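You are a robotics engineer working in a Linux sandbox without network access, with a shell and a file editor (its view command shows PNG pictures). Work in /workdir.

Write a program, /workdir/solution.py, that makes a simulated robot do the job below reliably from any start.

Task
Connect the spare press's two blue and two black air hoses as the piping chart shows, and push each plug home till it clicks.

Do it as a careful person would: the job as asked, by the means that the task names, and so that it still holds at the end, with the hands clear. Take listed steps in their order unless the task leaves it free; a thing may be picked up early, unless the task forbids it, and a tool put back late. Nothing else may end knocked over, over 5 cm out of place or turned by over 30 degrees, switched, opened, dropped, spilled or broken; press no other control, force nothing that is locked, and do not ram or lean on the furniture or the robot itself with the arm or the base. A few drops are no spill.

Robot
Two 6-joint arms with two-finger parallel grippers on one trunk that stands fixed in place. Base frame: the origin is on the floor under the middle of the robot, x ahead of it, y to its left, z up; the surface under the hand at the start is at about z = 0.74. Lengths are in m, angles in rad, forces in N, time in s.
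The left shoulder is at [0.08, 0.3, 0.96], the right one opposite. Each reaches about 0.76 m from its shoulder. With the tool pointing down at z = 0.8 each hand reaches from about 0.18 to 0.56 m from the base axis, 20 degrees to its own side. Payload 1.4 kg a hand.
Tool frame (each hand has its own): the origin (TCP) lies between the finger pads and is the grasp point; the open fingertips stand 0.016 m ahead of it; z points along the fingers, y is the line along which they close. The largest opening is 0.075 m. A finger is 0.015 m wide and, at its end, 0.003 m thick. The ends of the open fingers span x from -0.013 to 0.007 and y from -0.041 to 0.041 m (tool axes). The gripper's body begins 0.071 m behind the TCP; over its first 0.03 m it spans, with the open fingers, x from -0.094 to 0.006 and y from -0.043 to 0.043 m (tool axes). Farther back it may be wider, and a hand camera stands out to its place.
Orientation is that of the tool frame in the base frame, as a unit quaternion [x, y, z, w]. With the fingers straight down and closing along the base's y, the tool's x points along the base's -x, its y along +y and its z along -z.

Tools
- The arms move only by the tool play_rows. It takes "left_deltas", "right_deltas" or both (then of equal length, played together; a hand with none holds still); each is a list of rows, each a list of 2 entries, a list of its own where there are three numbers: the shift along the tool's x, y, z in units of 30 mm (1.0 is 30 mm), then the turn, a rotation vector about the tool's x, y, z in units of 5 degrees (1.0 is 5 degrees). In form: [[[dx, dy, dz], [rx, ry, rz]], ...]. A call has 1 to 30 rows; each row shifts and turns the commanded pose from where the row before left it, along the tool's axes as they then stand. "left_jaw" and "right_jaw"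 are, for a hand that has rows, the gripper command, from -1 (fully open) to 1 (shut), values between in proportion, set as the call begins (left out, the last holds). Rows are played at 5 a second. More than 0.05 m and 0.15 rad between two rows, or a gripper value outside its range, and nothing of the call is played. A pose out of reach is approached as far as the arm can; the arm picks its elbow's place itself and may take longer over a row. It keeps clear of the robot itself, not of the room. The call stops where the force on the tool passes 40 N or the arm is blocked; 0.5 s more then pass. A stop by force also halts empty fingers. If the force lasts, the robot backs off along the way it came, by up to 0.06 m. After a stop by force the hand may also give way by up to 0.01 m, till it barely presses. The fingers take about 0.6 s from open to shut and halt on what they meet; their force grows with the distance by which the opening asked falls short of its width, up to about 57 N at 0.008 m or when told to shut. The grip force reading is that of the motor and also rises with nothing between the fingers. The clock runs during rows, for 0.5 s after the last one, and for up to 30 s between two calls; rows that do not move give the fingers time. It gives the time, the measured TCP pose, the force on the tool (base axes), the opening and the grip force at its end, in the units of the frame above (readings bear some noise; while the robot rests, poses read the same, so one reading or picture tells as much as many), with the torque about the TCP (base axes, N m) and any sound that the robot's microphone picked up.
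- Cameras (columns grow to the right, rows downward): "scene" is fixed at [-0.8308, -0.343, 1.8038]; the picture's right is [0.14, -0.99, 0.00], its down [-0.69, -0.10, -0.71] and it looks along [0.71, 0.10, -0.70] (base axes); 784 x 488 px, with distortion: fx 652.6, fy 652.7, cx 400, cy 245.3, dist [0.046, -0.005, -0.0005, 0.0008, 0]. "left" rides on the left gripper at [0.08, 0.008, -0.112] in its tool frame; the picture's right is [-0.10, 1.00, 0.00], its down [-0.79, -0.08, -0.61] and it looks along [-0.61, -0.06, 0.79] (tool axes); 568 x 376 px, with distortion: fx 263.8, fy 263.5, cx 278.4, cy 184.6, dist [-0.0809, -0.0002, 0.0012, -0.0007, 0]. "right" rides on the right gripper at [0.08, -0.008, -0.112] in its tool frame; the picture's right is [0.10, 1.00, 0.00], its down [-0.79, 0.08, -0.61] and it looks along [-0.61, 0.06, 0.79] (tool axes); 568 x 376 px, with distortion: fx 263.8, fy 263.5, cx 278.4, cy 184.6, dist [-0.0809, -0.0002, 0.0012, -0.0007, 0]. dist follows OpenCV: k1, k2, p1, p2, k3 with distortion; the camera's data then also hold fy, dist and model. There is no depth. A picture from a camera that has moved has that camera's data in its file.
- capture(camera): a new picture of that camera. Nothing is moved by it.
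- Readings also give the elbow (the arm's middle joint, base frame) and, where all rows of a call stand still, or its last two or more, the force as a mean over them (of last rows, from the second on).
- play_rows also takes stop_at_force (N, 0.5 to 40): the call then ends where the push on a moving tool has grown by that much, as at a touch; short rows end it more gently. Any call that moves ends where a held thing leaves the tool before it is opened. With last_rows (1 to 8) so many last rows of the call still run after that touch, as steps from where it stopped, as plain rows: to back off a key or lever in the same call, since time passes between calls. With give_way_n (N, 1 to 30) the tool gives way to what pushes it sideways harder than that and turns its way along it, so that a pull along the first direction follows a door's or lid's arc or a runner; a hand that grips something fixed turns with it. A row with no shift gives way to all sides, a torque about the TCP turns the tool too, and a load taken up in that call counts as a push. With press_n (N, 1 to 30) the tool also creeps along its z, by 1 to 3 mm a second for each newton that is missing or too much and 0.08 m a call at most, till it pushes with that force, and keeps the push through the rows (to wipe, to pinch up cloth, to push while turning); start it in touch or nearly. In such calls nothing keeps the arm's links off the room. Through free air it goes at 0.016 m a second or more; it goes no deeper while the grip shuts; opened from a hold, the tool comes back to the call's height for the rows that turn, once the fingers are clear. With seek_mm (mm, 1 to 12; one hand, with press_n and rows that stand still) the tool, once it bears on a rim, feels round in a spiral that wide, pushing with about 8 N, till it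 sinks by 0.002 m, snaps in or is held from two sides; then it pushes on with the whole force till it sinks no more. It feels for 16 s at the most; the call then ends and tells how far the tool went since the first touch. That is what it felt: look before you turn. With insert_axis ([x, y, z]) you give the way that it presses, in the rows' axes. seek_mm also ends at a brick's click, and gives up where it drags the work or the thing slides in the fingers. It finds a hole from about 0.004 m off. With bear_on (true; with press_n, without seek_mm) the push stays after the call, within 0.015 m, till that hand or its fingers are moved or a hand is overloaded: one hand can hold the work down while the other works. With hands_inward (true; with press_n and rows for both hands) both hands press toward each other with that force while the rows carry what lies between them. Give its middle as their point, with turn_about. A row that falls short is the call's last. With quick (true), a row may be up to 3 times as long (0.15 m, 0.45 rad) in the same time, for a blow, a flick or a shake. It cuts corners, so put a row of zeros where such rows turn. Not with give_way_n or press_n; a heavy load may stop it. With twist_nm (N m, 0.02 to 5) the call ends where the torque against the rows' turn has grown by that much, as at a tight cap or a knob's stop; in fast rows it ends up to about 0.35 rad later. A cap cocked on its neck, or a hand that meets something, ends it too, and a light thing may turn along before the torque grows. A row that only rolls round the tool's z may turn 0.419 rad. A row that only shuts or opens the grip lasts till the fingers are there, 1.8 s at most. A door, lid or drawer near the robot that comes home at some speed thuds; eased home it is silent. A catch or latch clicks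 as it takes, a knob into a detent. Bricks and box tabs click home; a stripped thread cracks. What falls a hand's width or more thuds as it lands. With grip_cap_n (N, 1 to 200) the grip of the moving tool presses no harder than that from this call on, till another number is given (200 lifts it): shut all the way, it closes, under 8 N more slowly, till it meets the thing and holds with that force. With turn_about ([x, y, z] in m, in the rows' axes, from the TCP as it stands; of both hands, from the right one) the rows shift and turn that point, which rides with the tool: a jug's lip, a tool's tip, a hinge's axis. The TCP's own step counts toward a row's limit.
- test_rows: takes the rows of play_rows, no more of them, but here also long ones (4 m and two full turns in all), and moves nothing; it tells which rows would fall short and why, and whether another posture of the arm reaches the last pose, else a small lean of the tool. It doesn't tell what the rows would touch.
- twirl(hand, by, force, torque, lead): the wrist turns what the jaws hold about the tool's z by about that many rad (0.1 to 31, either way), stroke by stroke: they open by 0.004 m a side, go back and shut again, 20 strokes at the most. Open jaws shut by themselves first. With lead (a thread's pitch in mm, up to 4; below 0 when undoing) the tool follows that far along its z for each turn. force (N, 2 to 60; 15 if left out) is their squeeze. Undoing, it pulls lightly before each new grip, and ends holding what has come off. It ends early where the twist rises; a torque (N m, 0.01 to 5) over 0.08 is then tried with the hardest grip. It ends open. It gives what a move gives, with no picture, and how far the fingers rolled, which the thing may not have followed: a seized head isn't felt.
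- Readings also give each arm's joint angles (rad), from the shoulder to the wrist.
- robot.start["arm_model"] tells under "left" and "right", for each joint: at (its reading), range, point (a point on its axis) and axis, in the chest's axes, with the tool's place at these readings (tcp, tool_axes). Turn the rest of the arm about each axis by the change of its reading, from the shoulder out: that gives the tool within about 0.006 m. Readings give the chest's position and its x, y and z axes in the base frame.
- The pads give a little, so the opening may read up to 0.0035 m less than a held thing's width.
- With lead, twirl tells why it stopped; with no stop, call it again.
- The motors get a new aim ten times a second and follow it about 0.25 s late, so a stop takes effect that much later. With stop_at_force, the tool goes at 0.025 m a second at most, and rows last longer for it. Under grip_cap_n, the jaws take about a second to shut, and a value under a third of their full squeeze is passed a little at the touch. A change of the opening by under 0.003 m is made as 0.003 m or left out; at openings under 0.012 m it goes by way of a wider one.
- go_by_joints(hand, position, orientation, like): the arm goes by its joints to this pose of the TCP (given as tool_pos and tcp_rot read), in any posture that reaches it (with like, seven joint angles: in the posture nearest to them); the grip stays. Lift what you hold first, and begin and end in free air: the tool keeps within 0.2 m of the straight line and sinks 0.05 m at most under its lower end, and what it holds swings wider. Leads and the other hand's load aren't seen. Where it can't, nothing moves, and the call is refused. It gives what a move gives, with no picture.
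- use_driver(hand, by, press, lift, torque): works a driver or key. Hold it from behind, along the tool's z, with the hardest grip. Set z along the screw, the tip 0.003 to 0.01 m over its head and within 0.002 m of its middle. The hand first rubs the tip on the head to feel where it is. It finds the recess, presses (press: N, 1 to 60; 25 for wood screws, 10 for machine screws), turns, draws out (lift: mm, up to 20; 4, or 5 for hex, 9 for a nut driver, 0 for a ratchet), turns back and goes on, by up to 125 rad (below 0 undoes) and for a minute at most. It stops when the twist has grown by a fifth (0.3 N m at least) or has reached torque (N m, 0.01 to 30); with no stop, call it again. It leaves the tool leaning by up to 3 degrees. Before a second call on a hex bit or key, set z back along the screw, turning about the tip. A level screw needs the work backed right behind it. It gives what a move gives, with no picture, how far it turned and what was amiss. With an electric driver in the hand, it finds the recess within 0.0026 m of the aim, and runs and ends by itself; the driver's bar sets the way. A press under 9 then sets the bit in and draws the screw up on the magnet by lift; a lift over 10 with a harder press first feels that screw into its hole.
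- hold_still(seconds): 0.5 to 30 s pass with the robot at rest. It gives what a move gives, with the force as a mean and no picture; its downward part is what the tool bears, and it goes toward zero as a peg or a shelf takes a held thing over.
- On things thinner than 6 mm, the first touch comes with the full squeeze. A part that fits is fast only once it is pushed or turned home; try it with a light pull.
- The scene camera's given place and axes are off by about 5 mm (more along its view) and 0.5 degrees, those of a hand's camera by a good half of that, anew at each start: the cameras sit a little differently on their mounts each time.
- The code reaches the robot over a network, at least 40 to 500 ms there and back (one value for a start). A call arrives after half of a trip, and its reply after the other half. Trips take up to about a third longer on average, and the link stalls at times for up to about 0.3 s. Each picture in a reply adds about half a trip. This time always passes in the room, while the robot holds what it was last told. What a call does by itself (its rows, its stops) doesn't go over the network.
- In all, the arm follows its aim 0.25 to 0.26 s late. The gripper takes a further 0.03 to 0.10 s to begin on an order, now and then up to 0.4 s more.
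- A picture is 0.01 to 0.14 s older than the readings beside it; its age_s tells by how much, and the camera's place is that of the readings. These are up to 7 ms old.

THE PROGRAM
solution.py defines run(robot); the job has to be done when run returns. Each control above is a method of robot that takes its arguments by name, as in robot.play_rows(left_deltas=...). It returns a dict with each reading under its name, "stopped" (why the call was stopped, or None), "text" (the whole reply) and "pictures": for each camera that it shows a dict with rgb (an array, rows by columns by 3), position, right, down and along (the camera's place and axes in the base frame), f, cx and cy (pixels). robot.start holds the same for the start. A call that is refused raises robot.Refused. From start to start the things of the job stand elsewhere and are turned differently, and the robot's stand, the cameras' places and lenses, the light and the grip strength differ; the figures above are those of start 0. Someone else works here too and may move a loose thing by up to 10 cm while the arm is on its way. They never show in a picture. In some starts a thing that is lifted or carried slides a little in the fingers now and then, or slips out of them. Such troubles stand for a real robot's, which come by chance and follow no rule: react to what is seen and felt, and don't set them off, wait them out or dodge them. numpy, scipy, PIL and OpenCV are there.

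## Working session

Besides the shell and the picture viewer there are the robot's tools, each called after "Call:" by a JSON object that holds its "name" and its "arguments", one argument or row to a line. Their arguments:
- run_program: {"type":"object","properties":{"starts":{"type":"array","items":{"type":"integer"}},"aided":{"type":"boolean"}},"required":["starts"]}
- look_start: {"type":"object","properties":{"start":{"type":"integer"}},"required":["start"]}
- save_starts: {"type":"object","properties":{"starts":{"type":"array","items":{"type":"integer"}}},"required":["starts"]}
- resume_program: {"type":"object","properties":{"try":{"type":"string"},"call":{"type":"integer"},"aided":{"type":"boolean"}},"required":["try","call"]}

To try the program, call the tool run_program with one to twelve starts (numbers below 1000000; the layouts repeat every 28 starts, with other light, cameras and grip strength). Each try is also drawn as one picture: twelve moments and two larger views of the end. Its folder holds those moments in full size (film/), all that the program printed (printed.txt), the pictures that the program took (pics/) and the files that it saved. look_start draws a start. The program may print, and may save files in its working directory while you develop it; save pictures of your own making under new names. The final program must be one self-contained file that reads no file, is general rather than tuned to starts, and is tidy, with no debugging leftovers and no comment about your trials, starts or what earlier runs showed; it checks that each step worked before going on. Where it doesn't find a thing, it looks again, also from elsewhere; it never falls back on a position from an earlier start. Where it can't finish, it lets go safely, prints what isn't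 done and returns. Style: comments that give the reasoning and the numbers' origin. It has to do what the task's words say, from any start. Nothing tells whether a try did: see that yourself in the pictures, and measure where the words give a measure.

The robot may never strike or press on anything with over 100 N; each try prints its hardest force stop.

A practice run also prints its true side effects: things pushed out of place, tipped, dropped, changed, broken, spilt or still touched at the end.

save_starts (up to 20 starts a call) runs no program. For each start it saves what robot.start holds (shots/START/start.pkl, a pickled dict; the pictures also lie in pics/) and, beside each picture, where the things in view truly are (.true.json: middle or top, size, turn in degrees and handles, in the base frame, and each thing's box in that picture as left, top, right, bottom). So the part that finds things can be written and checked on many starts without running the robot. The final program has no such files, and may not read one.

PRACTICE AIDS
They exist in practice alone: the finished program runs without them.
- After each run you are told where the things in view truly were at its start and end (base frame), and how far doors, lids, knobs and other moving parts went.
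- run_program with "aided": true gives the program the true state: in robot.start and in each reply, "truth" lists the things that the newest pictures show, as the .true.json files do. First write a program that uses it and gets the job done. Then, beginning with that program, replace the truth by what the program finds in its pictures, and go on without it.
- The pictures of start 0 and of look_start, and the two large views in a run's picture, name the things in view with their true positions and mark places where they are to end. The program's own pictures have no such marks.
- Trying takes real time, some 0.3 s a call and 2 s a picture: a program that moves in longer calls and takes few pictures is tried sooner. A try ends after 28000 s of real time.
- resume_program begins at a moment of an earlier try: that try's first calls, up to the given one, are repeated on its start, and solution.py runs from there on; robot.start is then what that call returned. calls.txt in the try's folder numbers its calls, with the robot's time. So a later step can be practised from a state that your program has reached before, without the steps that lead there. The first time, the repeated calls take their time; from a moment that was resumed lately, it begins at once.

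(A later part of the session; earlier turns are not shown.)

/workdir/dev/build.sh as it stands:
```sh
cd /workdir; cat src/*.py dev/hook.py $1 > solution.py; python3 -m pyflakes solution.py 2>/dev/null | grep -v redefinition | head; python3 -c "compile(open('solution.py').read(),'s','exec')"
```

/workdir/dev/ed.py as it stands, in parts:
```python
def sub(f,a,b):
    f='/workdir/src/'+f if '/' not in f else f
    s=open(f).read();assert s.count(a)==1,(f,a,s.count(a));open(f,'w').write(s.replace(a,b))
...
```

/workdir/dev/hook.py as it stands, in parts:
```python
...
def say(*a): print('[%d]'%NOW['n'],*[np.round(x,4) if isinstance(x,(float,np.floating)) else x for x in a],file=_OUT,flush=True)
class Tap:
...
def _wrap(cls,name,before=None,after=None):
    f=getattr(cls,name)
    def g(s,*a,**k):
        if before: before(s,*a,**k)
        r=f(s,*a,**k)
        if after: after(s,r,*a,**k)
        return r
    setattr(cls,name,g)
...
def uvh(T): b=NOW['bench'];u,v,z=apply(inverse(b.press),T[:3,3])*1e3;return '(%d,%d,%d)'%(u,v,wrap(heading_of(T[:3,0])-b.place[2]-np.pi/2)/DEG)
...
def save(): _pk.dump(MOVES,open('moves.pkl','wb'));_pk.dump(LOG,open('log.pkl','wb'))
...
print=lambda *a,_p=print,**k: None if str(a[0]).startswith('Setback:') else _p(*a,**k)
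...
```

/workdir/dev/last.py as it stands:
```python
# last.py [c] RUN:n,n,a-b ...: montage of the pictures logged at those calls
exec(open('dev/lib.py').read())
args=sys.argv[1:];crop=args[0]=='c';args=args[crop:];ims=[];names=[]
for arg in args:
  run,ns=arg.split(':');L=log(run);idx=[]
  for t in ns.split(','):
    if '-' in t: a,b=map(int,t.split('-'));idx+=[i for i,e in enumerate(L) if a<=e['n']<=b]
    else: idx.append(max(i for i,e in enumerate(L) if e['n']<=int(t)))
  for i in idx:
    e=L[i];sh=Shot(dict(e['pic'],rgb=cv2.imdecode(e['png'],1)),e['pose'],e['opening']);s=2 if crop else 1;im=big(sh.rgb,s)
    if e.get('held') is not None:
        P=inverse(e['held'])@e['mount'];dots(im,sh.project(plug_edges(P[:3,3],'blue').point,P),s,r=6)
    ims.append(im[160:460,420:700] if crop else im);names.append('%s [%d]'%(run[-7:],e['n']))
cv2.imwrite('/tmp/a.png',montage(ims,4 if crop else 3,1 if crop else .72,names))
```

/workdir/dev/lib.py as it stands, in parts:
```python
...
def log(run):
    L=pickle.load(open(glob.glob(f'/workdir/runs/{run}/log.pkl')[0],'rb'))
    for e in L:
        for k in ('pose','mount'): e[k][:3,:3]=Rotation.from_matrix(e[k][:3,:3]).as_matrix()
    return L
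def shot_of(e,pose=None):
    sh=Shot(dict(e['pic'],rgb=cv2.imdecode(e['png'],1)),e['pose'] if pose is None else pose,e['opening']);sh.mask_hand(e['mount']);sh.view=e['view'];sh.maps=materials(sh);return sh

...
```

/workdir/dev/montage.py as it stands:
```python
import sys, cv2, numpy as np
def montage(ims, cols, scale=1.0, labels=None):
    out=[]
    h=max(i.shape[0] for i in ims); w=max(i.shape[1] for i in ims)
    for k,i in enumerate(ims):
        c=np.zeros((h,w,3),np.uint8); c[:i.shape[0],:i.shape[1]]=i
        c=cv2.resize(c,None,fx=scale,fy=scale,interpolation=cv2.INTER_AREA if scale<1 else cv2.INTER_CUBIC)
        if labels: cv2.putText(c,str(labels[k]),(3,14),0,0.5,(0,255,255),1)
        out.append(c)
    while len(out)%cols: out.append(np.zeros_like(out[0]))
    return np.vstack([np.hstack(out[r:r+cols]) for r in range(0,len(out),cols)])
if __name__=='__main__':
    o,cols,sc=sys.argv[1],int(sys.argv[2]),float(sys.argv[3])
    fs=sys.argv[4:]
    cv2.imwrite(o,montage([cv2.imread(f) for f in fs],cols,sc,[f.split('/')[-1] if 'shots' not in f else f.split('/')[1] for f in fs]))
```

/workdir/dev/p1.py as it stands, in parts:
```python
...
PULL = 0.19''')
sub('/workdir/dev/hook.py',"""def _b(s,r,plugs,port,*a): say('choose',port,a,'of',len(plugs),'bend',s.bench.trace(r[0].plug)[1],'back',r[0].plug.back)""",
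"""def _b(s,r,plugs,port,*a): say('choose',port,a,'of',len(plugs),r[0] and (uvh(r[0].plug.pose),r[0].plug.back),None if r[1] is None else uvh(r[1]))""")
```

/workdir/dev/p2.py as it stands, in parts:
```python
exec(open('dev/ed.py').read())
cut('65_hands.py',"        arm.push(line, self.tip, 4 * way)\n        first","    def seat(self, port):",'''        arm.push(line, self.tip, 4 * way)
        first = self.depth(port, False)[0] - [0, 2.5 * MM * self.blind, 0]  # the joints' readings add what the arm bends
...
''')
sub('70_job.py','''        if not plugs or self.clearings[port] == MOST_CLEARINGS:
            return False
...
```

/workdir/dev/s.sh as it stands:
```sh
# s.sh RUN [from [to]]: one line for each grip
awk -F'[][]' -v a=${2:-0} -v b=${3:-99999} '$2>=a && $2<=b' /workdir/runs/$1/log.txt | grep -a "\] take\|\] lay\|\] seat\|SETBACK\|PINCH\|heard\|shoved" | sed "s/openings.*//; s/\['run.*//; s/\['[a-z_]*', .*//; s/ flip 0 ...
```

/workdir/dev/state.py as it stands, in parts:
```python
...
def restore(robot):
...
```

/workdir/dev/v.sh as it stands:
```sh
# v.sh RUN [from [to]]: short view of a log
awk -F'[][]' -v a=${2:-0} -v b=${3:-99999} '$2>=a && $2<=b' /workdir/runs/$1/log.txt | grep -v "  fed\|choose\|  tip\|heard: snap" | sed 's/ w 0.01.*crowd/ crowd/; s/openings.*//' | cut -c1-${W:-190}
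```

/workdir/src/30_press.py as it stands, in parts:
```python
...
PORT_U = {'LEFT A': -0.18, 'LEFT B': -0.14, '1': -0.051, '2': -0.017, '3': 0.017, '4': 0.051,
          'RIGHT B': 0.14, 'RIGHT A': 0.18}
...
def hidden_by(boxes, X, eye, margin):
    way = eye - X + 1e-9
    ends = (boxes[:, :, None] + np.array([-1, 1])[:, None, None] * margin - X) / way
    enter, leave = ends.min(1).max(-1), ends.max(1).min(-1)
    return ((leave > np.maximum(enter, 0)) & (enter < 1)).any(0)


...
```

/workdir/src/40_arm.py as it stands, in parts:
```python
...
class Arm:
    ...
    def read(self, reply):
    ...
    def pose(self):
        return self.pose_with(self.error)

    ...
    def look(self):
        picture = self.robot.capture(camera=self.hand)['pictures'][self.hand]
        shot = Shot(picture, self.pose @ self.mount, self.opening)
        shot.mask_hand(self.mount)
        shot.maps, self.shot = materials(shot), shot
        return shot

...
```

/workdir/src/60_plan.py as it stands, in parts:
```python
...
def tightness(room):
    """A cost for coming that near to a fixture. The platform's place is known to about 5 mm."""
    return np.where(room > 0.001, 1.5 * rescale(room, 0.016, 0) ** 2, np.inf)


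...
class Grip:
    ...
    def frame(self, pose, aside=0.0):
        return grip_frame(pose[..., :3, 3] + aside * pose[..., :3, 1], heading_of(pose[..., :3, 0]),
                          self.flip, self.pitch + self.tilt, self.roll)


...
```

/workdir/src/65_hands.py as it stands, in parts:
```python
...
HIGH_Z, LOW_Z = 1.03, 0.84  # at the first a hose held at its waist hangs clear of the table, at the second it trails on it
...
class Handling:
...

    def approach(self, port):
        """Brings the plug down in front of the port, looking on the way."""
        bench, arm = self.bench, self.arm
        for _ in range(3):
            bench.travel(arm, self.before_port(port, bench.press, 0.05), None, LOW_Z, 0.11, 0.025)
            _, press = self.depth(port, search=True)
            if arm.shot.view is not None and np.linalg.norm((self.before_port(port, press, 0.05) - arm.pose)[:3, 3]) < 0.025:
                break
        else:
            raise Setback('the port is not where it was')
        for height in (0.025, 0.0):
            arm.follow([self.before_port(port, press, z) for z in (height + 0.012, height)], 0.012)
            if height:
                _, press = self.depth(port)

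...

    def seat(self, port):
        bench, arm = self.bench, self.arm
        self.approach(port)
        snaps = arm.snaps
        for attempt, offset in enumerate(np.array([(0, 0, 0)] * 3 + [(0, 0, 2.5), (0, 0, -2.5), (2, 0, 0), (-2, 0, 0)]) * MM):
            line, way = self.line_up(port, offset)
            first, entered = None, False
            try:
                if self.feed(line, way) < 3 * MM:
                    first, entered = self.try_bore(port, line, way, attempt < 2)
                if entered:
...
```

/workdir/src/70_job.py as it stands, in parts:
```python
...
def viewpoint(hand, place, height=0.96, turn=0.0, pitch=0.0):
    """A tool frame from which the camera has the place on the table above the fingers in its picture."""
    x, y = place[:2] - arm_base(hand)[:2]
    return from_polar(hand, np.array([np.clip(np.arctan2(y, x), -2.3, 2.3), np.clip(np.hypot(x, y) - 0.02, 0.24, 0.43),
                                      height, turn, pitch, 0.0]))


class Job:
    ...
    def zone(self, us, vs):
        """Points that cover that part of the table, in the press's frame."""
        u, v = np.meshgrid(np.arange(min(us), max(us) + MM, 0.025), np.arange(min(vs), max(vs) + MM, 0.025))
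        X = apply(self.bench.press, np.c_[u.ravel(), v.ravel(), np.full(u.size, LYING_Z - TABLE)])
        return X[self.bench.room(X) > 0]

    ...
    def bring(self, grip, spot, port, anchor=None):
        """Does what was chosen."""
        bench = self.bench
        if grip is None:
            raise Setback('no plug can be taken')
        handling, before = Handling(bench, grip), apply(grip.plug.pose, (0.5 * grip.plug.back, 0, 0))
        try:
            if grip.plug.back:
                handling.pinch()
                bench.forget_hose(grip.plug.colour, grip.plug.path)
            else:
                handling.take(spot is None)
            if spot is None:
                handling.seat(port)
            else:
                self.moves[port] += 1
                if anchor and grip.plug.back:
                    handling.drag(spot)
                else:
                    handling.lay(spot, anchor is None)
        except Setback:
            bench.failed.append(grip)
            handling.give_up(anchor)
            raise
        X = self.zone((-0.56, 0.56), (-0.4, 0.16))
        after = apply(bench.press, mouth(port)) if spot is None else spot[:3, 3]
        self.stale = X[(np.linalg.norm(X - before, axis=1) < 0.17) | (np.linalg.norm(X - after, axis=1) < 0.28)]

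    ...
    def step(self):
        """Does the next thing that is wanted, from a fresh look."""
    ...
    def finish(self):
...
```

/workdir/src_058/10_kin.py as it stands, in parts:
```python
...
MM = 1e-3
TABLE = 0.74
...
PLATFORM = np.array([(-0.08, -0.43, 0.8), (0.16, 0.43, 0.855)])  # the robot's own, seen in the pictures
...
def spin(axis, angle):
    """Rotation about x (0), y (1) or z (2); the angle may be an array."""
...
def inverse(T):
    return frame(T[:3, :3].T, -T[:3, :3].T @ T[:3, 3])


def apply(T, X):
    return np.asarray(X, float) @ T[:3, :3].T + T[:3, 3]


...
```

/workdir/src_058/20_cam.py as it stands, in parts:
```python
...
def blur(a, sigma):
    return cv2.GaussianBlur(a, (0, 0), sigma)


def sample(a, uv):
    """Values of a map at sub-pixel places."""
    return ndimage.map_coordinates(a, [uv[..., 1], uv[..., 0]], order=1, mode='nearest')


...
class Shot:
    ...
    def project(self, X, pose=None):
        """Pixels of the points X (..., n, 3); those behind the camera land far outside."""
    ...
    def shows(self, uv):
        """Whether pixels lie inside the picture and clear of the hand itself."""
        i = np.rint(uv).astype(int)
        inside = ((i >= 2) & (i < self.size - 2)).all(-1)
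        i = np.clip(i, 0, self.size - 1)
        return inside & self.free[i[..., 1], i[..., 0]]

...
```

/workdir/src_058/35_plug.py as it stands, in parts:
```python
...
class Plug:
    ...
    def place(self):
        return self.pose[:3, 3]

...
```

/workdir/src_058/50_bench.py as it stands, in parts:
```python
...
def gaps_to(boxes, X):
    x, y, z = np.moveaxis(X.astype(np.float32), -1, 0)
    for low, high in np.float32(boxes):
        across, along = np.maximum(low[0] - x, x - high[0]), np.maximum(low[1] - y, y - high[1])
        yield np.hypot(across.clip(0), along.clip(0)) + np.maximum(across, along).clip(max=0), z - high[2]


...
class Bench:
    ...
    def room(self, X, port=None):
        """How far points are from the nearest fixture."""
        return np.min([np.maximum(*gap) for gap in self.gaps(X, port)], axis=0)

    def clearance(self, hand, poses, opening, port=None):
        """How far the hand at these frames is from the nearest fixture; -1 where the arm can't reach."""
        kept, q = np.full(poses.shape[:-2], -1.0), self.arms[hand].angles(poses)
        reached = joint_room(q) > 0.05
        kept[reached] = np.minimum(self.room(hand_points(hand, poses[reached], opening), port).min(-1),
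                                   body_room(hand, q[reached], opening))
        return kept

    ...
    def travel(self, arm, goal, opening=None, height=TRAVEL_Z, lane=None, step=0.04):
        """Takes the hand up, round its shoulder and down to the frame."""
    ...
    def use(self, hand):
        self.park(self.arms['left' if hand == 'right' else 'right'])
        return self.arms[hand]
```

```bash
cd /workdir; cat dev/x10.py; cat dev/mkstate.py; cat dev/hook.py | head -80; grep -n "PRESS_BOXES\|PLATE_\|PLATFORM =" src/30_press.py src/10_kin.py src/20_cam.py| head; sed -n 1,30p src/30_press.py
```

```text
def run(robot):
    robot=Tap(robot);j,H=restore(robot);b=j.bench
    b.plugged=set(PORT_U);j.look_at_press(b.arms['right']);print(untwist(inverse(b.chart)@b.press))
    globals().update(MOST_SHIFT=0.037);j.draw_back();j.finish();save();print(open('log.txt').read())
# mkstate.py RUN:n ... -> dev/state.py with the program's state at those looks
import sys;sys.path.insert(0,'/workdir/dev')
from lib import *
out={}
for a in sys.argv[1:]:
    run,n=a.split(':');L=log(run);e=[x for x in L if x['n']<=int(n)][-1];s=int(run.split('start')[1])
    first={h:[x for x in L if x['hand']==h][0] for h in SIDE}
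    last={h:[x for x in L if x['hand']==h and x['n']<=int(n)][-1] for h in SIDE}
    out[a]=dict(hand=e['hand'],q=e['q'].tolist(),place=e['place'].tolist(),chart=[x for x in L if x['place'] is not None][5]['place'].tolist(),plugged=sorted(e['plugged']),held=None if e['held'] is None else e['held'].tolist(),
      arms={h:dict(first=first[h]['q'].tolist(),mount=last[h]['mount'].tolist(),error=last[h]['error'].tolist()) for h in SIDE})
open('/workdir/dev/state.py','w').write('STATES='+repr(out)+'''
def restore(robot):
    st=dict(robot.start);pics={}
    for h in SIDE: r=robot.capture(camera=h);st.update(r);pics[h]=r['pictures'][h]
    st['pictures']=pics;robot.start=st;j=Job(robot);b=j.bench
    key=min(STATES,key=lambda k:np.abs(b.arms[STATES[k]['hand']].q-STATES[k]['q']).max());S=STATES[key];print(key)
    for h,a in b.arms.items():
        for k,v in S['arms'][h].items(): setattr(a,k,np.array(v))
        a.look()
    b.place=np.array(S['chart']);b.chart=b.home=b.press;b.place=np.array(S['place']);b.plugged=set(S['plugged']);b.spread*=0.02;j.calibrated=True
    arm=b.arms[S['hand']];H=None
    if S['held'] is not None:
        arm.held=np.array(S['held']);H=Handling.__new__(Handling);H.bench,H.arm,H.bias=b,arm,np.eye(4)
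    return j,H
''')


# ================= development only
import pickle as _pk, traceback as _tb, time as _time, sys as _sys
np.set_printoptions(precision=4,suppress=True,linewidth=200)
LOG=[];NOW={'n':0,'truth':None};_OUT=open('log.txt','w')
def say(*a): print('[%d]'%NOW['n'],*[np.round(x,4) if isinstance(x,(float,np.floating)) else x for x in a],file=_OUT,flush=True)
class Tap:
    def __init__(s,r): s._r=r;s.start=r.start;s.Refused=r.Refused
    def __getattr__(s,k):
        f=getattr(s._r,k)
        def g(**a):
            r=f(**a);NOW['n']+=1
            if k=='capture': NOW['truth']=r.get('truth');NOW['pic']=r['pictures'][a['camera']]
            else:
                x=[l for l in r['text'].split('\n') if not l.startswith(('left_','right_','chest','time','stops so')) and 'allow a turn' not in l and 'was blocked' not in l]
                if x: say('   >',[l[:150] for l in x])
            return r
        return g
_look=Arm.look
def _logged(arm):
    sh=_look(arm);b=NOW['bench']
    LOG.append(dict(n=NOW['n'],hand=arm.hand,pic={k:v for k,v in NOW['pic'].items() if k!='rgb'},png=cv2.imencode('.png',NOW['pic']['rgb'])[1],pose=sh.pose,view=None,opening=sh.opening,mount=arm.mount,q=arm.q,error=arm.error,place=b.place,truth=NOW['truth'],tool=arm.pose,plugged=set(b.plugged),held=arm.held))
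    return sh
Arm.look=_logged
def _wrap(cls,name,before=None,after=None):
    f=getattr(cls,name)
    def g(s,*a,**k):
        if before: before(s,*a,**k)
        r=f(s,*a,**k)
        if after: after(s,r,*a,**k)
        return r
    setattr(cls,name,g)
def _b(s,r,*a,**k): NOW['bench']=s
_wrap(Bench,'__init__',after=_b)
def _b(s,r,*a,**k): LOG[-1].update(pose=r.pose,view=r.view,place=s.place)
_wrap(Bench,'look',after=_b)
def _dir(t):
    y=(t['yaw']-90)*DEG;s=np.sin(t['tilt']*DEG);d=np.array([np.cos(y)*s,np.sin(y)*s,-np.cos(t['tilt']*DEG)]);return d*np.sign(d@NOW['bench'].press[:3,1])
def uvh(T): b=NOW['bench'];u,v,z=apply(inverse(b.press),T[:3,3])*1e3;return '(%d,%d,%d)'%(u,v,wrap(heading_of(T[:3,0])-b.place[2]-np.pi/2)/DEG)
def loose(): return ' '.join(p.colour[2]+uvh(p.pose)+'%.1f'%p.crowding for p in NOW['bench'].loose)
def true_plug(c):
    T=[t for t in NOW['truth'] or [] if 'plug' in t['name']]
    return min(T,key=lambda t:np.linalg.norm(t['centre']-c)) if T else None
def true_press():
    T=[t for t in NOW['truth'] or [] if t['name']=='spare press']
    return frame(spin(2,T[0]['yaw']*DEG),[*T[0]['centre'][:2],.74]) if T else None
def _b(s,r,port,*a,**k):
    t=true_plug((s.arm.pose@s.arm.held)[:3,3]);P=true_press();x=''
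    if t and P is not None: x=' true %s dir %s press %s'%(((apply(inverse(P),t['centre']+.02*_dir(t))-mouth(port))*1e3).round(1),(_dir(t)@P[:3,:3]/DEG)[::2].round(),(P[:2,3]*1e3).round())
    say('  tip',(r[0]*1e3).round(1),((inverse(r[1])@s.arm.pose@s.arm.held)[:3,0]/DEG)[::2].round(),'' if LOG[-1]['view'] is not None else 'NOVIEW',x)
_wrap(Handling,'depth',after=_b)
def _a(s,*a): g=s.grip;say('take',g.plug.colour,uvh(g.plug.pose),g.hand,'flip',g.flip,'pitch %d roll %d'%(round(g.pitch/DEG),round(g.roll/DEG)),'crowd %.2f'%g.plug.crowding)
_a0=_a
def _b(s,r,*a):
    a=s.arm;t=true_plug((a.pose@a.held)[:3,3])
    say(' held',(a.held[:3,3]*1e3).round(1),'tilt %.1f'%(np.arcsin((a.pose@a.held)[2,0])/DEG),'true',t and (t['tilt']-90,t['centre'][2]),'w',a.opening,'crowd %.2f'%s.grip.plug.crowding,'gt %.0f'%(s.grip.tilt/DEG))
_wrap(Handling,'take',_a,_b)
_wrap(Handling,'pinch',lambda s:(_a0(s),say('  PINCH',s.grip.plug.back)),lambda s,r:say('  w',s.arm.opening))
_wrap(Handling,'lay',lambda s,spot,*a,**k:say('lay',uvh(spot),a))
_wrap(Handling,'drag',lambda s,spot:say('lay',uvh(spot),'DRAG'),lambda s,r,spot:say('  dragged to',uvh(s.arm.pose)))
_wrap(Handling,'draw_out',lambda s,spot,n:say('lay',uvh(spot),'PULL',n))
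_wrap(Handling,'seat',lambda s,port:say('seat',port))
_wrap(Handling,'touch_down',after=lambda s,r,goal:(not r or abs(s.arm.pose[2,3]-goal[2,3])>.003) and say('  touch',r,((s.arm.pose[:3,3]-goal[:3,3])*1e3).round(1)))
def _a(s,*a): s._h=s.arm.held
def _b(s,r,*a):
    if s._h is not s.arm.held: say('  SLID',(untwist(inverse(s._h)@s.arm.held)/np.repeat([DEG,MM],3)).round(1))
_wrap(Handling,'check_hold',_a,_b)
def _b(s,r,line,point,force,*a,**k): NOW['F']=np.linalg.norm(force[:2]);NOW.setdefault('pushes',[]).append('%.0f:%.1f%s'%(NOW['F'],1e3*unit(force*[1,1,0])@(apply(s.pose,point)-apply(line,point)),('/%.0f'%(1e3*(apply(s.pose,point)-apply(line,point))[2]))+('B' if r else '')+'^%.1f'%force[2]))
_wrap(Arm,'push',after=_b)
_wrap(Arm,'relax',lambda s:NOW.get('pushes') and say('  pushes',*NOW.pop('pushes')))
_wrap(Job,'scan',after=lambda s,r,*a,**k:say('scan',loose()))
MOVES=[]
_play=Arm.play
def _p(s,aims,*a,**k):
    q=s.q;fr=_sys._getframe(1);r=_play(s,aims,*a,**k)
    if len(aims): MOVES.append(dict(n=NOW['n'],hand=s.hand,q0=q,aims=np.array(aims),q1=s.q,r=r,by=fr.f_code.co_name,free=fr.f_locals.get('free'),held=s.held is not None,lag=s.lag.copy(),goals=fr.f_locals.get('goals')))
    return r
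Arm.play=_p
def save(): _pk.dump(MOVES,open('moves.pkl','wb'));_pk.dump(LOG,open('log.pkl','wb'))
src/30_press.py:14:PLATE_U, PLATE_V, PLATE_TOP, BLOCK_TOP, BEVEL = 0.2108, 0.0653, 0.01, 0.0653, (-0.0467, 0.063)
src/30_press.py:16:PRESS_BOXES = np.array([[(-PLATE_U, -PLATE_V, 0), (PLATE_U, PLATE_V, PLATE_TOP)],
src/30_press.py:49:        edges.line((s * PLATE_U, -PLATE_V, PLATE_TOP), (s * PLATE_U, PLATE_V, PLATE_TOP), (s, 0, 0), 'plate', 12)
src/30_press.py:50:    edges.line((-PLATE_U, -PLATE_V, PLATE_TOP), (PLATE_U, -PLATE_V, PLATE_TOP), (0, -1, 0), 'plate', 48)
src/30_press.py:117:        hidden = (hidden_by(PRESS_BOXES, edges.point, pose[:3, 3], -MM)
src/10_kin.py:12:PLATFORM = np.array([(-0.08, -0.43, 0.8), (0.16, 0.43, 0.855)])  # the robot's own, seen in the pictures


# ---------------------------------------------------------------- the press
# Its frame: u runs from LEFT to RIGHT, v backwards, z up from the table. The sizes were measured
# in hand pictures, with the plate's 0.42 m as the scale.

PORT_U = {'LEFT A': -0.18, 'LEFT B': -0.14, '1': -0.051, '2': -0.017, '3': 0.017, '4': 0.051,
          'RIGHT B': 0.14, 'RIGHT A': 0.18}
# The piping chart: each hose's colour, its port on a cylinder and its port on the valve. In this order
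# no plug has to go between two others, and the widest hose hangs low, under the black one beside it.
HOSES = (('black', 'LEFT B', '3'), ('blue', 'RIGHT A', '2'), ('black', 'RIGHT B', '4'), ('blue', 'LEFT A', '1'))
COLOUR_OF = {port: colour for colour, *ports in HOSES for port in ports}
MOUTH_V, PORT_Z, BORE, RING = -0.0597, 0.0451, 2.26 * MM, 6.95 * MM
PLATE_U, PLATE_V, PLATE_TOP, BLOCK_TOP, BEVEL = 0.2108, 0.0653, 0.01, 0.0653, (-0.0467, 0.063)
PORT_LABEL, NAME_LABEL = (0.0113, -0.043, -0.023), (0.1273, 0.1925, 0.0002, 0.0208)
PRESS_BOXES = np.array([[(-PLATE_U, -PLATE_V, 0), (PLATE_U, PLATE_V, PLATE_TOP)],
                        [(-0.0705, -0.047, 0), (0.0705, -0.007, BLOCK_TOP)],  # valve
                        [(-0.022, -0.022, 0), (0.022, -0.009, 0.094)],  # its knob
                        [(-0.104, 0.005, 0), (0.104, 0.05, 0.06)],  # rams and work
                        [(-0.195, -0.047, 0), (-0.123, 0.048, BLOCK_TOP)],  # cylinders
                        [(0.123, -0.047, 0), (0.195, 0.048, BLOCK_TOP)],
                        [(-0.125, -0.008, 0), (-0.104, 0.05, 0.086)],  # uprights
                        [(0.104, -0.008, 0), (0.125, 0.05, 0.086)]])


def mouth(port):
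    return np.array([PORT_U[port], MOUTH_V, PORT_Z])


def press_edges():
```

```bash
cd /workdir; cp -r src src_059; cat > /tmp/e.py <<'E'
exec(open('/workdir/dev/ed.py').read())
sub('65_hands.py','''    def approach(self, port):
''','''    def duck(self, anchor):
        """Carries the plug low over the anchor's and dips it beside the cylinder, so that its hose slips under the platform.

        Carried higher all the way, the hose rides up the platform's side and may stay leaning on it.
        """
        bench, arm, side = self.bench, self.arm, np.sign(PORT_U[anchor])
        if bench.room(apply(bench.press, (side * 0.08, -0.18, 0.09))) > 0.05:
            return
        v, z = (a.ravel() for a in np.meshgrid(np.arange(-0.1, -0.06, 0.005), np.arange(0.025, 0.06, 0.005)))
        poses = bench.press @ frame(spin(2, np.pi / 2), np.c_[np.full(len(v), side * 0.097), v, z]) @ inverse(arm.held)
        cost = 0.1 * tightness(bench.clearance(arm.hand, poses, 0.014) - 3 * MM) + z
        if np.isfinite(cost.min()):
            bench.travel(arm, poses[cost.argmin()], None, LOW_Z - 0.02, 0.11, 0.025)

    def approach(self, port):
''')
sub('65_hands.py','''    def seat(self, port):
        bench, arm = self.bench, self.arm
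''','''    def seat(self, port, anchor=None):
        bench, arm = self.bench, self.arm
        if anchor:
            self.duck(anchor)
''')
sub('70_job.py','handling.seat(port)','handling.seat(port, anchor)')
sub('/workdir/dev/hook.py',"_wrap(Handling,'seat',lambda s,port:say('seat',port))","""_wrap(Handling,'seat',lambda s,port,*a:say('seat',port))
def _b(s,r,*a):
    s.arm.look();b=s.bench
    say('  duck',uvh(s.arm.pose@s.arm.held),'z %d'%((s.arm.pose@s.arm.held)[2,3]*1e3),*['%s%s^%d'%(t['name'][:3],(apply(inverse(b.press),t['centre'])*1e3+[0,0,740]).astype(int),t['top_z']*1e3) for t in NOW['truth'] or [] if 'air hose' in t['name']])
_wrap(Handling,'duck',after=_b)""")
E
python3 /tmp/e.py; sed -n 80,140p dev/hook.py; cat src/40_arm.py | sed -n 1,190p
```

```text
    q=s.q;fr=_sys._getframe(1);r=_play(s,aims,*a,**k)
    if len(aims): MOVES.append(dict(n=NOW['n'],hand=s.hand,q0=q,aims=np.array(aims),q1=s.q,r=r,by=fr.f_code.co_name,free=fr.f_locals.get('free'),held=s.held is not None,lag=s.lag.copy(),goals=fr.f_locals.get('goals')))
    return r
Arm.play=_p
def save(): _pk.dump(MOVES,open('moves.pkl','wb'));_pk.dump(LOG,open('log.pkl','wb'))
VERB=False
def _b(s,r,poses,*a,**k):
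    if VERB: say('    follow',((s.pose[:3,3]-poses[-1][:3,3])*1e3).round(1),'dq',((s.q-s.joints(poses)[-1])*1e3).round(),'turn',((s.joints(poses)[-1]-s._q)*1e3).round(),'lag',(s.lag*1e3).round().ravel().astype(int))
def _a(s,*a,**k): s._q=s.q
_wrap(Arm,'follow',_a,_b)
def _b(s,r,t,sense,d,port=None):
    b=s.bench;P=true_press();say('shoved',port,d*sense,'F',NOW.get('F'),'moved',(untwist(inverse(b.chart)@b.press)/np.repeat([DEG,MM],3))[2:5].round(1),'err',None if P is None else ((b.press-P)[:2,3]*1e3).round(1),'room',[round(1e3*max(seat_room(b,h,p,SEAT_PITCHES[1]) for h in SIDE)) for p in PORT_U])
_wrap(Job,'shove',after=_b)
_wrap(Job,'room_wanted',after=lambda s,r:say('room wanted',r))
_si=Setback.__init__
def _b(s,why): _si(s,why);say('SETBACK',why,[f.name for f in _tb.extract_stack()[-7:-1] if f.name!='g'],'openings',[a.opening for a in NOW['bench'].arms.values()])
Setback.__init__=_b
def _b(s,r,plugs,port,*a): say('choose',port,a,'of',len(plugs),r[0] and (uvh(r[0].plug.pose),r[0].plug.back),None if r[1] is None else uvh(r[1]))
_wrap(Job,'choose',after=_b)
def _b(s,r,line,way): a=s.arm;t=apply(a.held,(TIP,0,0));say('  fed',((apply(a.pose,t)-apply(line,t))@s.bench.press[:3,:3]*1e3).round(1))
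_wrap(Handling,'feed',after=_b)
def run(robot):
    robot=Tap(robot);j=Job(robot);t0=_time.process_time()
    try: j.work();j.finish()
    except Exception: _tb.print_exc(file=_sys.stdout,limit=-3)
    b=j.bench;print('cpu %d'%(_time.process_time()-t0),'moves',sum(j.moves.values()),'shift',(untwist(inverse(b.chart)@b.press)/np.repeat([DEG,MM],3))[2:5].round());save()
print=lambda *a,_p=print,**k: None if str(a[0]).startswith('Setback:') else _p(*a,**k)
MOST_SETBACKS=8


# ---------------------------------------------------------------- moving an arm
# Measured by pushing: each joint is a spring between its aim and its angle (N m / rad), and
# friction leaves it short of the aim by about DEAD_BAND (rad).

STIFFNESS = np.array([80, 80, 80, 10, 10, 10.0])
DEAD_BAND = np.array([5, 14, 12, 12, 12, 12]) * 1e-3
WIDEST, SHUT = 0.075, 0.0
SHORT = 'the arm fell short'


def droop(q):
    """What shoulder and elbow bend, unread, under the hand: 0.05 rad per metre of lever, fitted to pictures."""
    fore = np.hypot(*FOREARM) * np.sin(q[..., 1] + q[..., 2] - np.arctan2(FOREARM[1], FOREARM[0]))
    return 0.05 * (fore[..., None] * [0, 1, 1, 0, 0, 0] + UPPER_ARM * np.sin(q[..., 1:2]) * [0, 1, 0, 0, 0, 0])


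def nodded(pose, point, way, angles):
    """The frame, tipped by each angle about one of its points, so that the way ahead dips or rises."""
    pivot = frame(spin(2, heading_of(way)), apply(pose, point))
    return pivot @ frame(spin(1, np.array(angles, float)), np.zeros(3)) @ inverse(pivot) @ pose


class Setback(Exception):
    """A step did not work out; the job goes on from a fresh look."""


class Arm:
    """One arm. Frames given to it are true ones: it allows for what its joint readings are off by."""

    def __init__(self, robot, hand):
        self.robot, self.hand = robot, hand
        self.error = np.zeros(9)  # what each joint is off by, and the tool's place in the first posture
        self.lag = np.array([-DEAD_BAND, DEAD_BAND])  # aim less angle, after turning either way
        self.aim, self.aim_known = None, False  # the commanded frame, and whether that is beyond doubt
        self.snaps, self.pops, self.shot = 0, 0, None  # plugs were heard to snap in and to pop out
        self.held = None  # the frame of what the fingers hold, in tool axes
        self.read(robot.start)
        self.first = self.q
        self.given_mount = inverse(tool_frame(hand, self.q)) @ camera_frame(robot.start['pictures'][hand])
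        self.mount = self.given_mount

    def read(self, reply):
        q, s = reply[f'{self.hand}_joint angles'], SIDE[self.hand]
        q = np.array([-s * q[0], q[1], q[3], q[4], s * (q[5] - np.pi / 2), s * q[6]])
        # The tool's place is given more finely than the angles.
        rest = reply[f'{self.hand}_tool_pos'] - tool_frame(self.hand, q)[:3, 3]
        self.q = q + np.linalg.pinv(jacobian(self.hand, q), rcond=0.05) @ rest
        self.opening = reply[f'{self.hand}_width']
        self.force = np.array(reply[f'{self.hand}_force'])
        heard = ' '.join(line for line in reply['text'].split('\n') if line.startswith('heard'))
        self.snaps += 'snap' in heard or 'click' in heard
        self.pops += 'pop' in heard

    def shift(self, error):
        """However the joints are off, the readings are true to millimetres where the hand starts."""
        bent = self.first + droop(self.first) + error[:6]
        return (tool_frame(self.hand, self.first) - tool_frame(self.hand, bent))[:3, 3] + error[6:]

    def pose_with(self, error):
        return shifted(tool_frame(self.hand, self.q + droop(self.q) + error[:6]), self.shift(error))

    @property
    def pose(self):
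        return self.pose_with(self.error)

    def angles(self, poses):
        """What the joints read at these true frames; NaN where out of reach."""
        q = joints_for(self.hand, shifted(np.asarray(poses), -self.shift(self.error)))
        return q - droop(q) - self.error[:6]

    def within_reach(self, poses):
        """The frames, each drawn toward the shoulder as far as it takes to reach it with a bent elbow."""
        for _ in range(30):
            far = ~(self.angles(poses)[..., 2] > 0.7)
            poses = shifted(poses, 0.01 * far[..., None] * level(heading_of(arm_base(self.hand) - poses[..., :3, 3])))
        return poses

    def look(self):
        picture = self.robot.capture(camera=self.hand)['pictures'][self.hand]
        shot = Shot(picture, self.pose @ self.mount, self.opening)
        shot.mask_hand(self.mount)
        shot.maps, self.shot = materials(shot), shot
        return shot

    def take_hold(self):
        """Makes the commanded frame known again, by commanding the present one."""
        here = tool_frame(self.hand, self.q)
        try:
            self.read(self.robot.go_by_joints(hand=self.hand, position=here[:3, 3].tolist(),
                                              orientation=Rotation.from_matrix(here[:3, :3]).as_quat().tolist()))
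            self.aim, self.aim_known = here, True
        except self.robot.Refused:  # it is tried again before the next move
            self.aim = here if self.aim is None else self.aim

    def play(self, aims, step, opening=None, pause=0):
        """Commands the joint angles in turn, step metres a row. Returns why it was stopped, or None."""
        goals = [tool_frame(self.hand, q) for q in aims]
        jaw = {} if opening is None else {f'{self.hand}_jaw': float(1 - 2 * opening / WIDEST)}
        while True:
            if not self.aim_known:
                self.take_hold()
            frames = [self.aim]
            for goal in goals:
                whole = untwist(inverse(frames[-1]) @ goal)
                count = int(max(np.linalg.norm(whole[3:]) / step, np.linalg.norm(whole[:3]) / min(5 * step, 0.14))) + 1
                frames += list(frames[-1] @ twist(whole * np.arange(1, count + 1)[:, None] / count))
            frames, goals = frames[:31] + frames[-1:] * pause, frames[31:]
            rows = [untwist(inverse(before) @ after) for before, after in zip(frames, frames[1:])]
            rows = [[(row[3:] / 0.03).tolist(), (row[:3] / (5 * DEG)).tolist()] for row in rows]
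            try:
                reply = self.robot.play_rows(**{f'{self.hand}_deltas': rows}, **jaw)
            except self.robot.Refused as why:
                raise Setback(str(why)) from why
            self.read(reply)
            self.aim, stopped = frames[-1], reply['stopped'] or (SHORT if 'short by' in reply['text'] else None)
            if stopped:
                self.aim, self.aim_known = None, False
            if reply['stopped'] or not goals:
                return stopped

    def grip(self, opening):
        self.play([], 0, opening, pause=5)

    def joints(self, poses):
        q = self.angles(poses)
        if np.isnan(q).any():
            raise Setback('a pose is out of reach')
        return np.clip(q, JOINT_LOW - [0, 0, 0.1, 0, 0, 0] + 0.035, JOINT_HIGH - 0.035)

    def lead(self, turn):
        """What to add to the aims, so that joints turning so get there. Idle ones are held mid-band."""
        return self.lag.mean(0) + np.clip(turn / 0.0015, -1, 1) * (self.lag[1] - self.lag[0]) / 2

    def give(self, force, point=(0, 0, 0)):
        """How far the joints' springs give under that force (a vector, N) at a point of the tool."""
        return force @ jacobian(self.hand, self.q, point) / STIFFNESS

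    def follow(self, poses, step=0.02, opening=None, free=True, down=0.0):
        """Moves through the frames, bearing down with that force. With free, nothing is touched, and the lag is learnt."""
        goals = self.joints(poses)
        turns = np.diff(np.vstack([self.q, goals]), axis=0)
        aims = goals + self.lead(turns) + self.give(-down * UP)
        stopped = self.play(aims, step, opening)
        if stopped == SHORT:  # maybe only on the way
            stopped = self.play(aims[-1:], step)
            if stopped in (None, SHORT) and np.linalg.norm(self.pose[:3, 3] - poses[-1][:3, 3]) < (0.012 if free else 0.03):
                return
        if stopped:
            raise Setback(stopped)
        if free and (np.abs(aims[-1] - self.q) > 4.5 * DEAD_BAND).any():  # more than friction accounts for
            self.aim_known = False
            return
        for j in np.flatnonzero((np.abs(turns[-1]) > 0.0015) & free):
            way = int(turns[-1, j] > 0)
            seen = np.clip(aims[-1, j] - self.q[j], -3.5 * DEAD_BAND[j], 3.5 * DEAD_BAND[j])
            self.lag[way, j] += 0.7 * (seen - self.lag[way, j])
            band = np.clip(self.lag[1, j] - self.lag[0, j], DEAD_BAND[j], 4.5 * DEAD_BAND[j])
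            self.lag[1 - way, j] = self.lag[way, j] + (-band if way else band)

    def settle(self, goal, within=MM, point=(0, 0, 0), tries=4):
        """Closes in on the frame till the given point of the tool is there."""
        for _ in range(tries):
            miss = untwist(inverse(self.pose) @ goal)[:3]
            if np.linalg.norm(apply(self.pose, point) - apply(goal, point)) < within and np.abs(miss).max() < 0.02:
                return
            self.follow([goal], 0.012)

    def push(self, line, point, force, nods=(0,)):
        """Pushes with that force (a vector, N) at a point of the tool, keeping the attitude of the frame line.

        The aim is the frame on the line that the tool has got to, plus what the springs give under
        the force. Pressing by the robot's own control would fold the soft wrist instead. While it
        pushes, the tool tips up or down about the point by each of the nods in turn.
        """
        way = unit(force * [1, 1, 0])
        goal = shifted(line, way * (way @ (apply(self.pose, point) - apply(line, point)) + 2 * MM))
        goals = nodded(goal, point, way, nods)
        q, give = self.joints(goals[~np.isnan(self.angles(goals)).any(1) | (np.array(nods) == 0)]), self.give(force, point)
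        aims = list(q + give)
        # A call that ends 0.1 m short of its aim counts as blocked and drops the push, so it ends with less.
        beyond = np.linalg.norm((tool_frame(self.hand, aims[-1]) - tool_frame(self.hand, self.q))[:3, 3])
        if beyond > 0.08:
            aims += aims[-1:] * 3 + [q[-1] + give * 0.08 / beyond]
        return self.play(aims, 0.016)

    def relax(self):
        """Takes the push off, without moving."""
        self.play([self.q + self.lag.mean(0)], 0.025)
```

```bash
cd /workdir; W=120 sh dev/v.sh 059_start74 385 412; sh dev/s.sh 058_start56 | uniq -f1; sh dev/s.sh 059_start59 | uniq -f1
```

```text
[390]   pushes 4:3.2/-0^0.0 11:8.6/0^0.0 15:6.4/-0^-0.7 16:10.2/0^-0.7
[400] scan u(-340,-58,5)0.4 u(-290,-45,0)0.2 u(300,-155,28)0.0 a(-408,-21,-3)0.5 a(-447,-17,-1)0.5
[400] take blue (300,-155,28) right flip 0 pitch 12 roll 0 crowd 0.01

[62] shoved RIGHT A 0.03 F 19.0977
[70] take blue (424,-274,175) right p12 c0.09 | PINCH 0.17 | lay (-388,-228,45) 
[117] take blue (-343,-62,-26) right p12 c0.73 | !! the fingers hold no plug, or more than one 
[162] take blue (-331,-44,-11) right p6 c0.62 | seat LEFT A | !! sits badly in the fingers  | lay (-400,-200,75) low
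[224] take blue (-240,-214,68) left p0 c0.08 | PINCH 0.164 | lay (-375,-167,45) 
[271] take blue (-479,-59,61) left p24 c1.09 | !! does not show in the fingers  | lay (-520,-120,59) low
[343] take blue (-533,-114,53) left p24 c0.22 | seat LEFT A | !! a pose is out of reach  | lay (-520,-120,59) low
[401] take blue (-512,-115,65) left p24 c0.10 | seat LEFT A | !! sits badly in the fingers  | lay (-520,-119,59) low
[463] take black (-330,-101,-39) right p12 c0.08 | PINCH 0.17 | lay (479,-210,0) 
[509] take black (347,-78,27) right p6 c0.32 | seat RIGHT B | snap
[566] take black (344,-105,-47) right p6 c0.15 | seat 4 | snap
[637] take black (-273,-81,-2) right p12 c0.00 | seat LEFT B | snap
[700] take black (-257,-134,44) right p12 c0.00 | seat 3 | snap
[766] take blue (-361,-199,10) right p12 c0.07 | PINCH 0.17 | lay (-211,-131,45) 
[806] take blue (-359,-55,59) right p12 c0.15 | seat LEFT A | snap
[879] take blue (-316,-136,42) right p12 c0.51 | seat 1 | snap
[971] take blue (323,-92,-175) right flip 1 p12 c0.12 | PINCH 0.17 | lay (399,-250,0) 
[1009] take blue (427,-88,-15) right p12 c0.42 | seat RIGHT A | snap
[1082] take blue (337,-131,-47) right p12 c0.22 | seat 2 | snap

[62] shoved RIGHT A 0.03 F 20.175
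[86] shoved RIGHT A 0.0232 F 17.8112
[92] take black (-430,-118,13) left p12 c0.21 | PINCH 0.17 | lay (-562,-153,-15) 
[143] take black (-269,-15,-21) right p12 c0.01 | seat LEFT B | snap
[244] take black (-246,-121,51) right p12 c0.62 | seat 3 | snap
[302] take blue (303,-224,-157) right p12 c0.05 | PINCH 0.164 | lay (-360,-164,0) 
[348] take blue (358,11,116) right flip 1 p12 c0.58 | PINCH 0.17 | lay (439,-369,0) 
[385] take blue (453,-362,-2) right p12 c0.20 | PINCH 0.17 | lay (314,-254,-14) 
[419] take blue (272,-75,-8) right p12 c0.11 | seat RIGHT A | snap
[501] take blue (316,-96,-34) right p12 c0.04 | seat 2 | snap
[558] take black (-511,-191,-67) right flip 1 p24 roll -10 c0.00 | PINCH 0.164 | lay (441,-188,14) 
[606] take black (389,-29,25) right p12 c0.01 | seat RIGHT B | snap
[668] take black (276,-111,-34) right p0 c0.11 | seat 4 | snap
[728] take blue (-370,-187,-3) right p12 c0.00 | PINCH 0.17 | !! the fingers hold no hose, or more than one 
[770] take blue (-374,-224,58) right p12 c0.39 | PINCH 0.17 | !! the hose is not where it was 
[796] take blue (-376,-171,-16) right p12 c0.12 | PINCH 0.164 | lay (-316,-128,14) 
[843] take blue (-285,38,-9) right p12 c0.98 | seat LEFT A | snap
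[918] take blue (-266,-124,38) right p12 c0.04 | seat 1 | snap
```

```bash
cd /workdir; python3 dev/mkstate.py 059_start74:400 058_start56:1082 059_start59:501; cat > dev/x11.py <<'E'
def hoses(j):
    b=j.bench;arm=b.use('right' if b.place[1]<0.1 else 'left')
    for u in (0.09,):
        b.travel(arm,viewpoint(arm.hand,apply(b.press,(u,-0.09,0)),0.97),0.02);b.look(arm)
        print(*['%s%s^%d'%(t['name'][:3],(apply(inverse(b.press),t['centre'])*1e3+[0,0,740]).astype(int),t['top_z']*1e3) for t in NOW['truth'] or [] if 'air hose' in t['name']])
def run(robot):
    robot=Tap(robot);j,H=restore(robot);b=j.bench
    j.stale=j.zone((0.15,0.5),(-0.3,0.05));n=len(b.plugged)
    for _ in range(8):
        try: j.step()
        except Setback as why: print(why);j.stale=None
        if len(b.plugged)>n and len(b.plugged)%2==0:
            hoses(j);n=len(b.plugged)
        if {'2','4'}<=b.plugged: break
    j.finish();save();print(*[l for l in open('log.txt') if 'duck' in l or 'take' in l or 'SETB' in l])
E
sh dev/build.sh "dev/state.py dev/x11.py"
```

```text
(no output)
```

Call:
{"name": "resume_program", "arguments": {
  "try": "059_start74",
  "call": 400,
  "aided": true
}}

```text
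start 74: the program ran to its end; ended at 1226 s after 239 calls; force stops 0; side effects: air hose blue2 is still touched; picture: runs/060_start74/film.png
truly, at the start (base frame, m): blue air hose middle [-0.04, -0.552, 0.747]; blue hose plug middle [-0.152, -0.525, 0.747], turned -118.0 degrees; blue hose plug middle [-0.132, -0.489, 0.747], turned -126.0 degrees; blue air hose middle [0.116, -0.523, 0.744]; blue hose plug middle [0.001, -0.525, 0.747], turned -86.0 degrees; blue hose plug middle [0.008, -0.486, 0.747], turned -89.0 degrees; black air hose middle [0.493, -0.056, 0.746]; black hose plug middle [0.588, -0.12, 0.747], turned 43.0 degrees; black hose plug middle [0.559, -0.148, 0.747], turned 35.0 degrees; black air hose middle [0.418, -0.065, 0.744]; black hose plug middle [0.495, -0.149, 0.747], turned 28.0 degrees; black hose plug middle [0.46, -0.17, 0.747], turned 22.0 degrees; spare press middle [0.279, -0.438, 0.789], turned -137.0 degrees; piping chart middle [0.486, -0.559, 0.873], turned -130.0 degrees
truly, at the end (base frame, m): blue air hose middle [0.383, -0.14, 0.744]; blue hose plug middle [0.487, -0.178, 0.747], turned 52.0 degrees; blue hose plug middle [0.463, -0.226, 0.747], turned 41.0 degrees; blue air hose middle [0.132, -0.43, 0.774]; blue hose plug middle [0.132, -0.564, 0.786], turned 20.0 degrees; blue hose plug middle [0.258, -0.415, 0.786], turned -129.0 degrees; black air hose middle [0.108, -0.435, 0.776]; black hose plug middle [0.157, -0.534, 0.786], turned 47.0 degrees; black hose plug middle [0.215, -0.467, 0.786], turned 50.0 degrees; black air hose middle [0.216, -0.322, 0.772]; black hose plug middle [0.237, -0.44, 0.785], turned 43.0 degrees; black hose plug middle [0.337, -0.321, 0.785], turned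 53.0 degrees; spare press middle [0.301, -0.473, 0.787], turned -130.0 degrees; piping chart middle [0.486, -0.559, 0.873], turned -130.0 degrees
059_start74:400
blu[-309 -147  744]^747 blu[  73 -157  774]^793 bla[-443 -115  744]^747 bla[ -63 -160  772]^785
blu[-308 -149  744]^747 blu[  74 -157  774]^793 bla[  93 -172  776]^786 bla[ -62 -161  772]^785
Not done: blue plug in port LEFT A, blue plug in port 1
[13] take blue (303,-151,27) right flip 0 pitch 12 roll 0 crowd 0.01
 [35]   duck (96,-65,0) z 783 blu[-304 -154  744]^747 blu[  96 -140  768]^786 bla[-438 -123  744]^747 bla[ -58 -165  778]^786
 [82] take black (-463,-192,22) right flip 0 pitch 24 roll 0 crowd 0.07
 [128] take black (396,-40,-31) right flip 0 pitch 12 roll 0 crowd 0.08
 [195] take black (311,-129,-50) right flip 0 pitch 6 roll 0 crowd 0.34
 [217]   duck (98,-81,0) z 769 blu[-309 -149  744]^747 blu[  75 -157  774]^793 bla[ 125 -181  772]^786 bla[ -62 -161  772]^785
```

```bash
cd /workdir; python3 - <<'E'
exec(open('dev/lib.py').read())
L=log('060_start74');print([(e['n'],len(e['plugged'])) for e in L][-60:])
E
python3 dev/last.py 060_start74:35,70,76,80,232,239
```

```text
[(3, 0), (4, 0), (7, 3), (9, 3), (11, 3), (13, 3), (17, 3), (19, 3), (28, 3), (31, 3), (35, 3), (38, 3), (40, 3), (42, 3), (46, 3), (50, 3), (54, 3), (56, 3), (57, 3), (59, 3), (66, 4), (68, 4), (70, 4), (72, 4), (74, 4), (77, 4), (79, 4), (82, 4), (87, 4), (89, 4), (117, 4), (119, 4), (122, 4), (125, 4), (128, 4), (133, 4), (135, 4), (150, 4), (153, 4), (156, 4), (158, 4), (160, 4), (164, 4), (168, 4), (174, 4), (176, 4), (177, 4), (179, 4), (185, 5), (187, 5), (190, 5), (193, 5), (195, 5), (198, 5), (200, 5), (209, 5), (212, 5), (217, 5), (220, 5), (239, 6)]
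```

View /tmp/a.png

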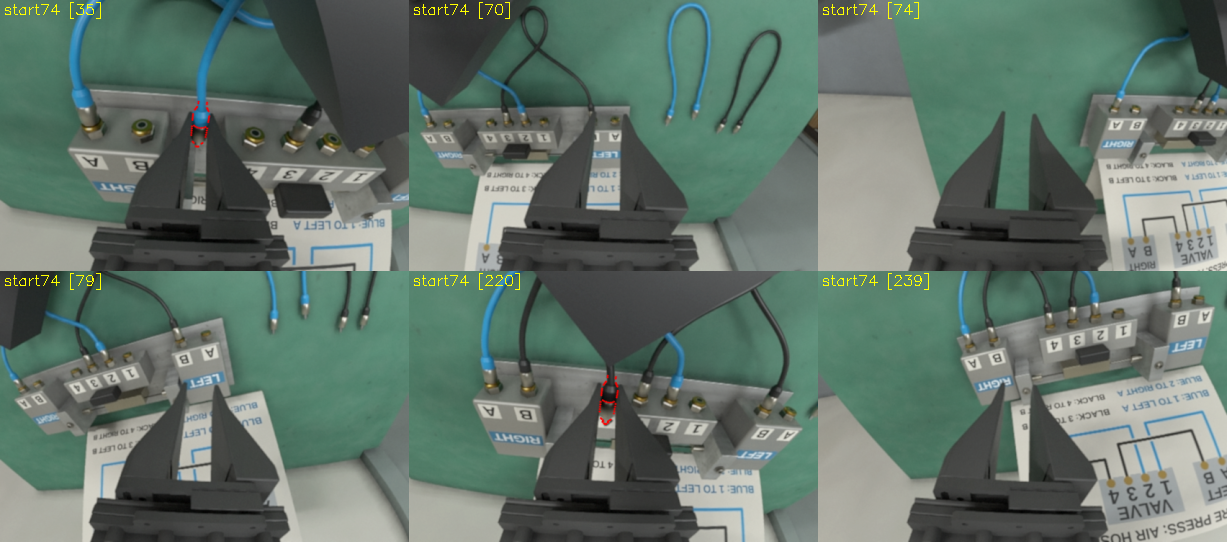

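```bash
cd /workdir; cat > dev/tri.py <<'E'
# tri.py RUN lo hi colour u0 u1: the hose's height, slice by slice, from all views
import sys
exec(open('dev/lib.py').read())
run,lo,hi,col,u0,u1=sys.argv[1:7]
S=[]
for e in log(run):
    if int(lo)<=e['n']<=int(hi) and e['view'] is not None:
        sh=shot_of(e);sh.view=e['view'];S.append((sh,e))
print([e['n'] for _,e in S])
for u in np.arange(float(u0),float(u1),10)*MM:
    v,z=np.meshgrid(np.arange(-.22,-.095,.001),np.arange(.02,.08,.001));X=np.c_[np.full(v.size,u),v.ravel(),z.ravel()]
    tot=np.zeros(len(X));cnt=np.zeros(len(X))
    for sh,e in S:
        uv=sh.project(X,sh.view);B=sh.pose@inverse(sh.view)
        ok=sh.shows(uv)&~hidden_by(PLATFORM[None],apply(B,X),sh.pose[:3,3],2*MM)
        tot+=ok*sample(blur(sh.maps[col],1.2),uv);cnt+=ok
    sc=np.where(cnt>=2,tot/(cnt+.5),0);i=sc.argmax();Xb=apply(B,X[i])
    print('u %d v %d z %d score %.2f n %d'%(u*1e3,X[i,1]*1e3,X[i,2]*1e3+740,sc[i],cnt[i]),'beside platform %d'%(next(gaps_to([PLATFORM],Xb))[0]*1e3))
E
python3 dev/tri.py 060_start74 66 135 blue -15 200
```

```text
[66, 68, 70, 72, 74, 77, 79, 117, 119]
u -15 v -95 z 785 score 0.88 n 4 beside platform 78
u -5 v -124 z 793 score 0.80 n 2 beside platform 49
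u 5 v -121 z 778 score 0.80 n 2 beside platform 45
u 15 v -131 z 782 score 0.80 n 2 beside platform 31
u 25 v -143 z 787 score 0.79 n 2 beside platform 15
u 35 v -148 z 783 score 0.79 n 2 beside platform 5
u 45 v -146 z 774 score 0.55 n 2 beside platform 0
u 55 v -151 z 760 score 0.40 n 2 beside platform -9
u 65 v -150 z 760 score 0.01 n 3 beside platform -1
u 75 v -170 z 760 score 0.00 n 2 beside platform -6
u 85 v -173 z 760 score 0.54 n 2 beside platform 0
u 95 v -171 z 760 score 0.84 n 3 beside platform 8
u 105 v -170 z 763 score 0.85 n 3 beside platform 16
u 115 v -169 z 765 score 0.85 n 3 beside platform 24
u 125 v -167 z 767 score 0.85 n 3 beside platform 33
u 135 v -164 z 769 score 0.89 n 4 beside platform 43
u 145 v -158 z 770 score 0.88 n 4 beside platform 54
u 155 v -147 z 772 score 0.90 n 5 beside platform 69
u 165 v -131 z 777 score 0.91 n 6 beside platform 87
u 175 v -103 z 783 score 0.92 n 7 beside platform 112
u 185 v -162 z 819 score 0.42 n 4 beside platform 82
u 195 v -114 z 818 score 0.33 n 5 beside platform 120
```

```bash
cd /workdir; tail -3 runs/060_start74/calls.txt; head -2 runs/060_start74/calls.txt; python3 - <<'E'
exec(open('dev/lib.py').read())
for e in log('060_start74'):
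    if 35<=e['n']<=70:
        P=frame(spin(2,e['place'][2]),(*e['place'][:2],TABLE))
        print(e['n'],(apply(inverse(P),e['tool'][:3,3])*1e3+[0,0,740]).round(),*['%s%s^%d'%(t['name'][:3],(apply(inverse(P),t['centre'])*1e3+[0,0,740]).astype(int),t['top_z']*1e3)+str(np.round(t.get('size'),3)) for t in e['truth'] or [] if 'air hose' in t['name'] and t['top_z']>.76])
print([t for t in e['truth'] if 'air hose' in t['name']][0])
E
```

```text
637 1224.3 s play_rows
638 1225.8 s play_rows
639 1226.1 s capture
1 0.2 s capture
2 0.7 s captureTraceback (most recent call last):
  File "<stdin>", line 5, in <module>
    return _wrapfunc(a, 'round', decimals=decimals, out=out)
    return _wrapit(obj, method, *args, **kwds)
    result = getattr(arr, method)(*args, **kwds)
TypeError: unsupported operand type(s) for *: 'NoneType' and 'float'
```

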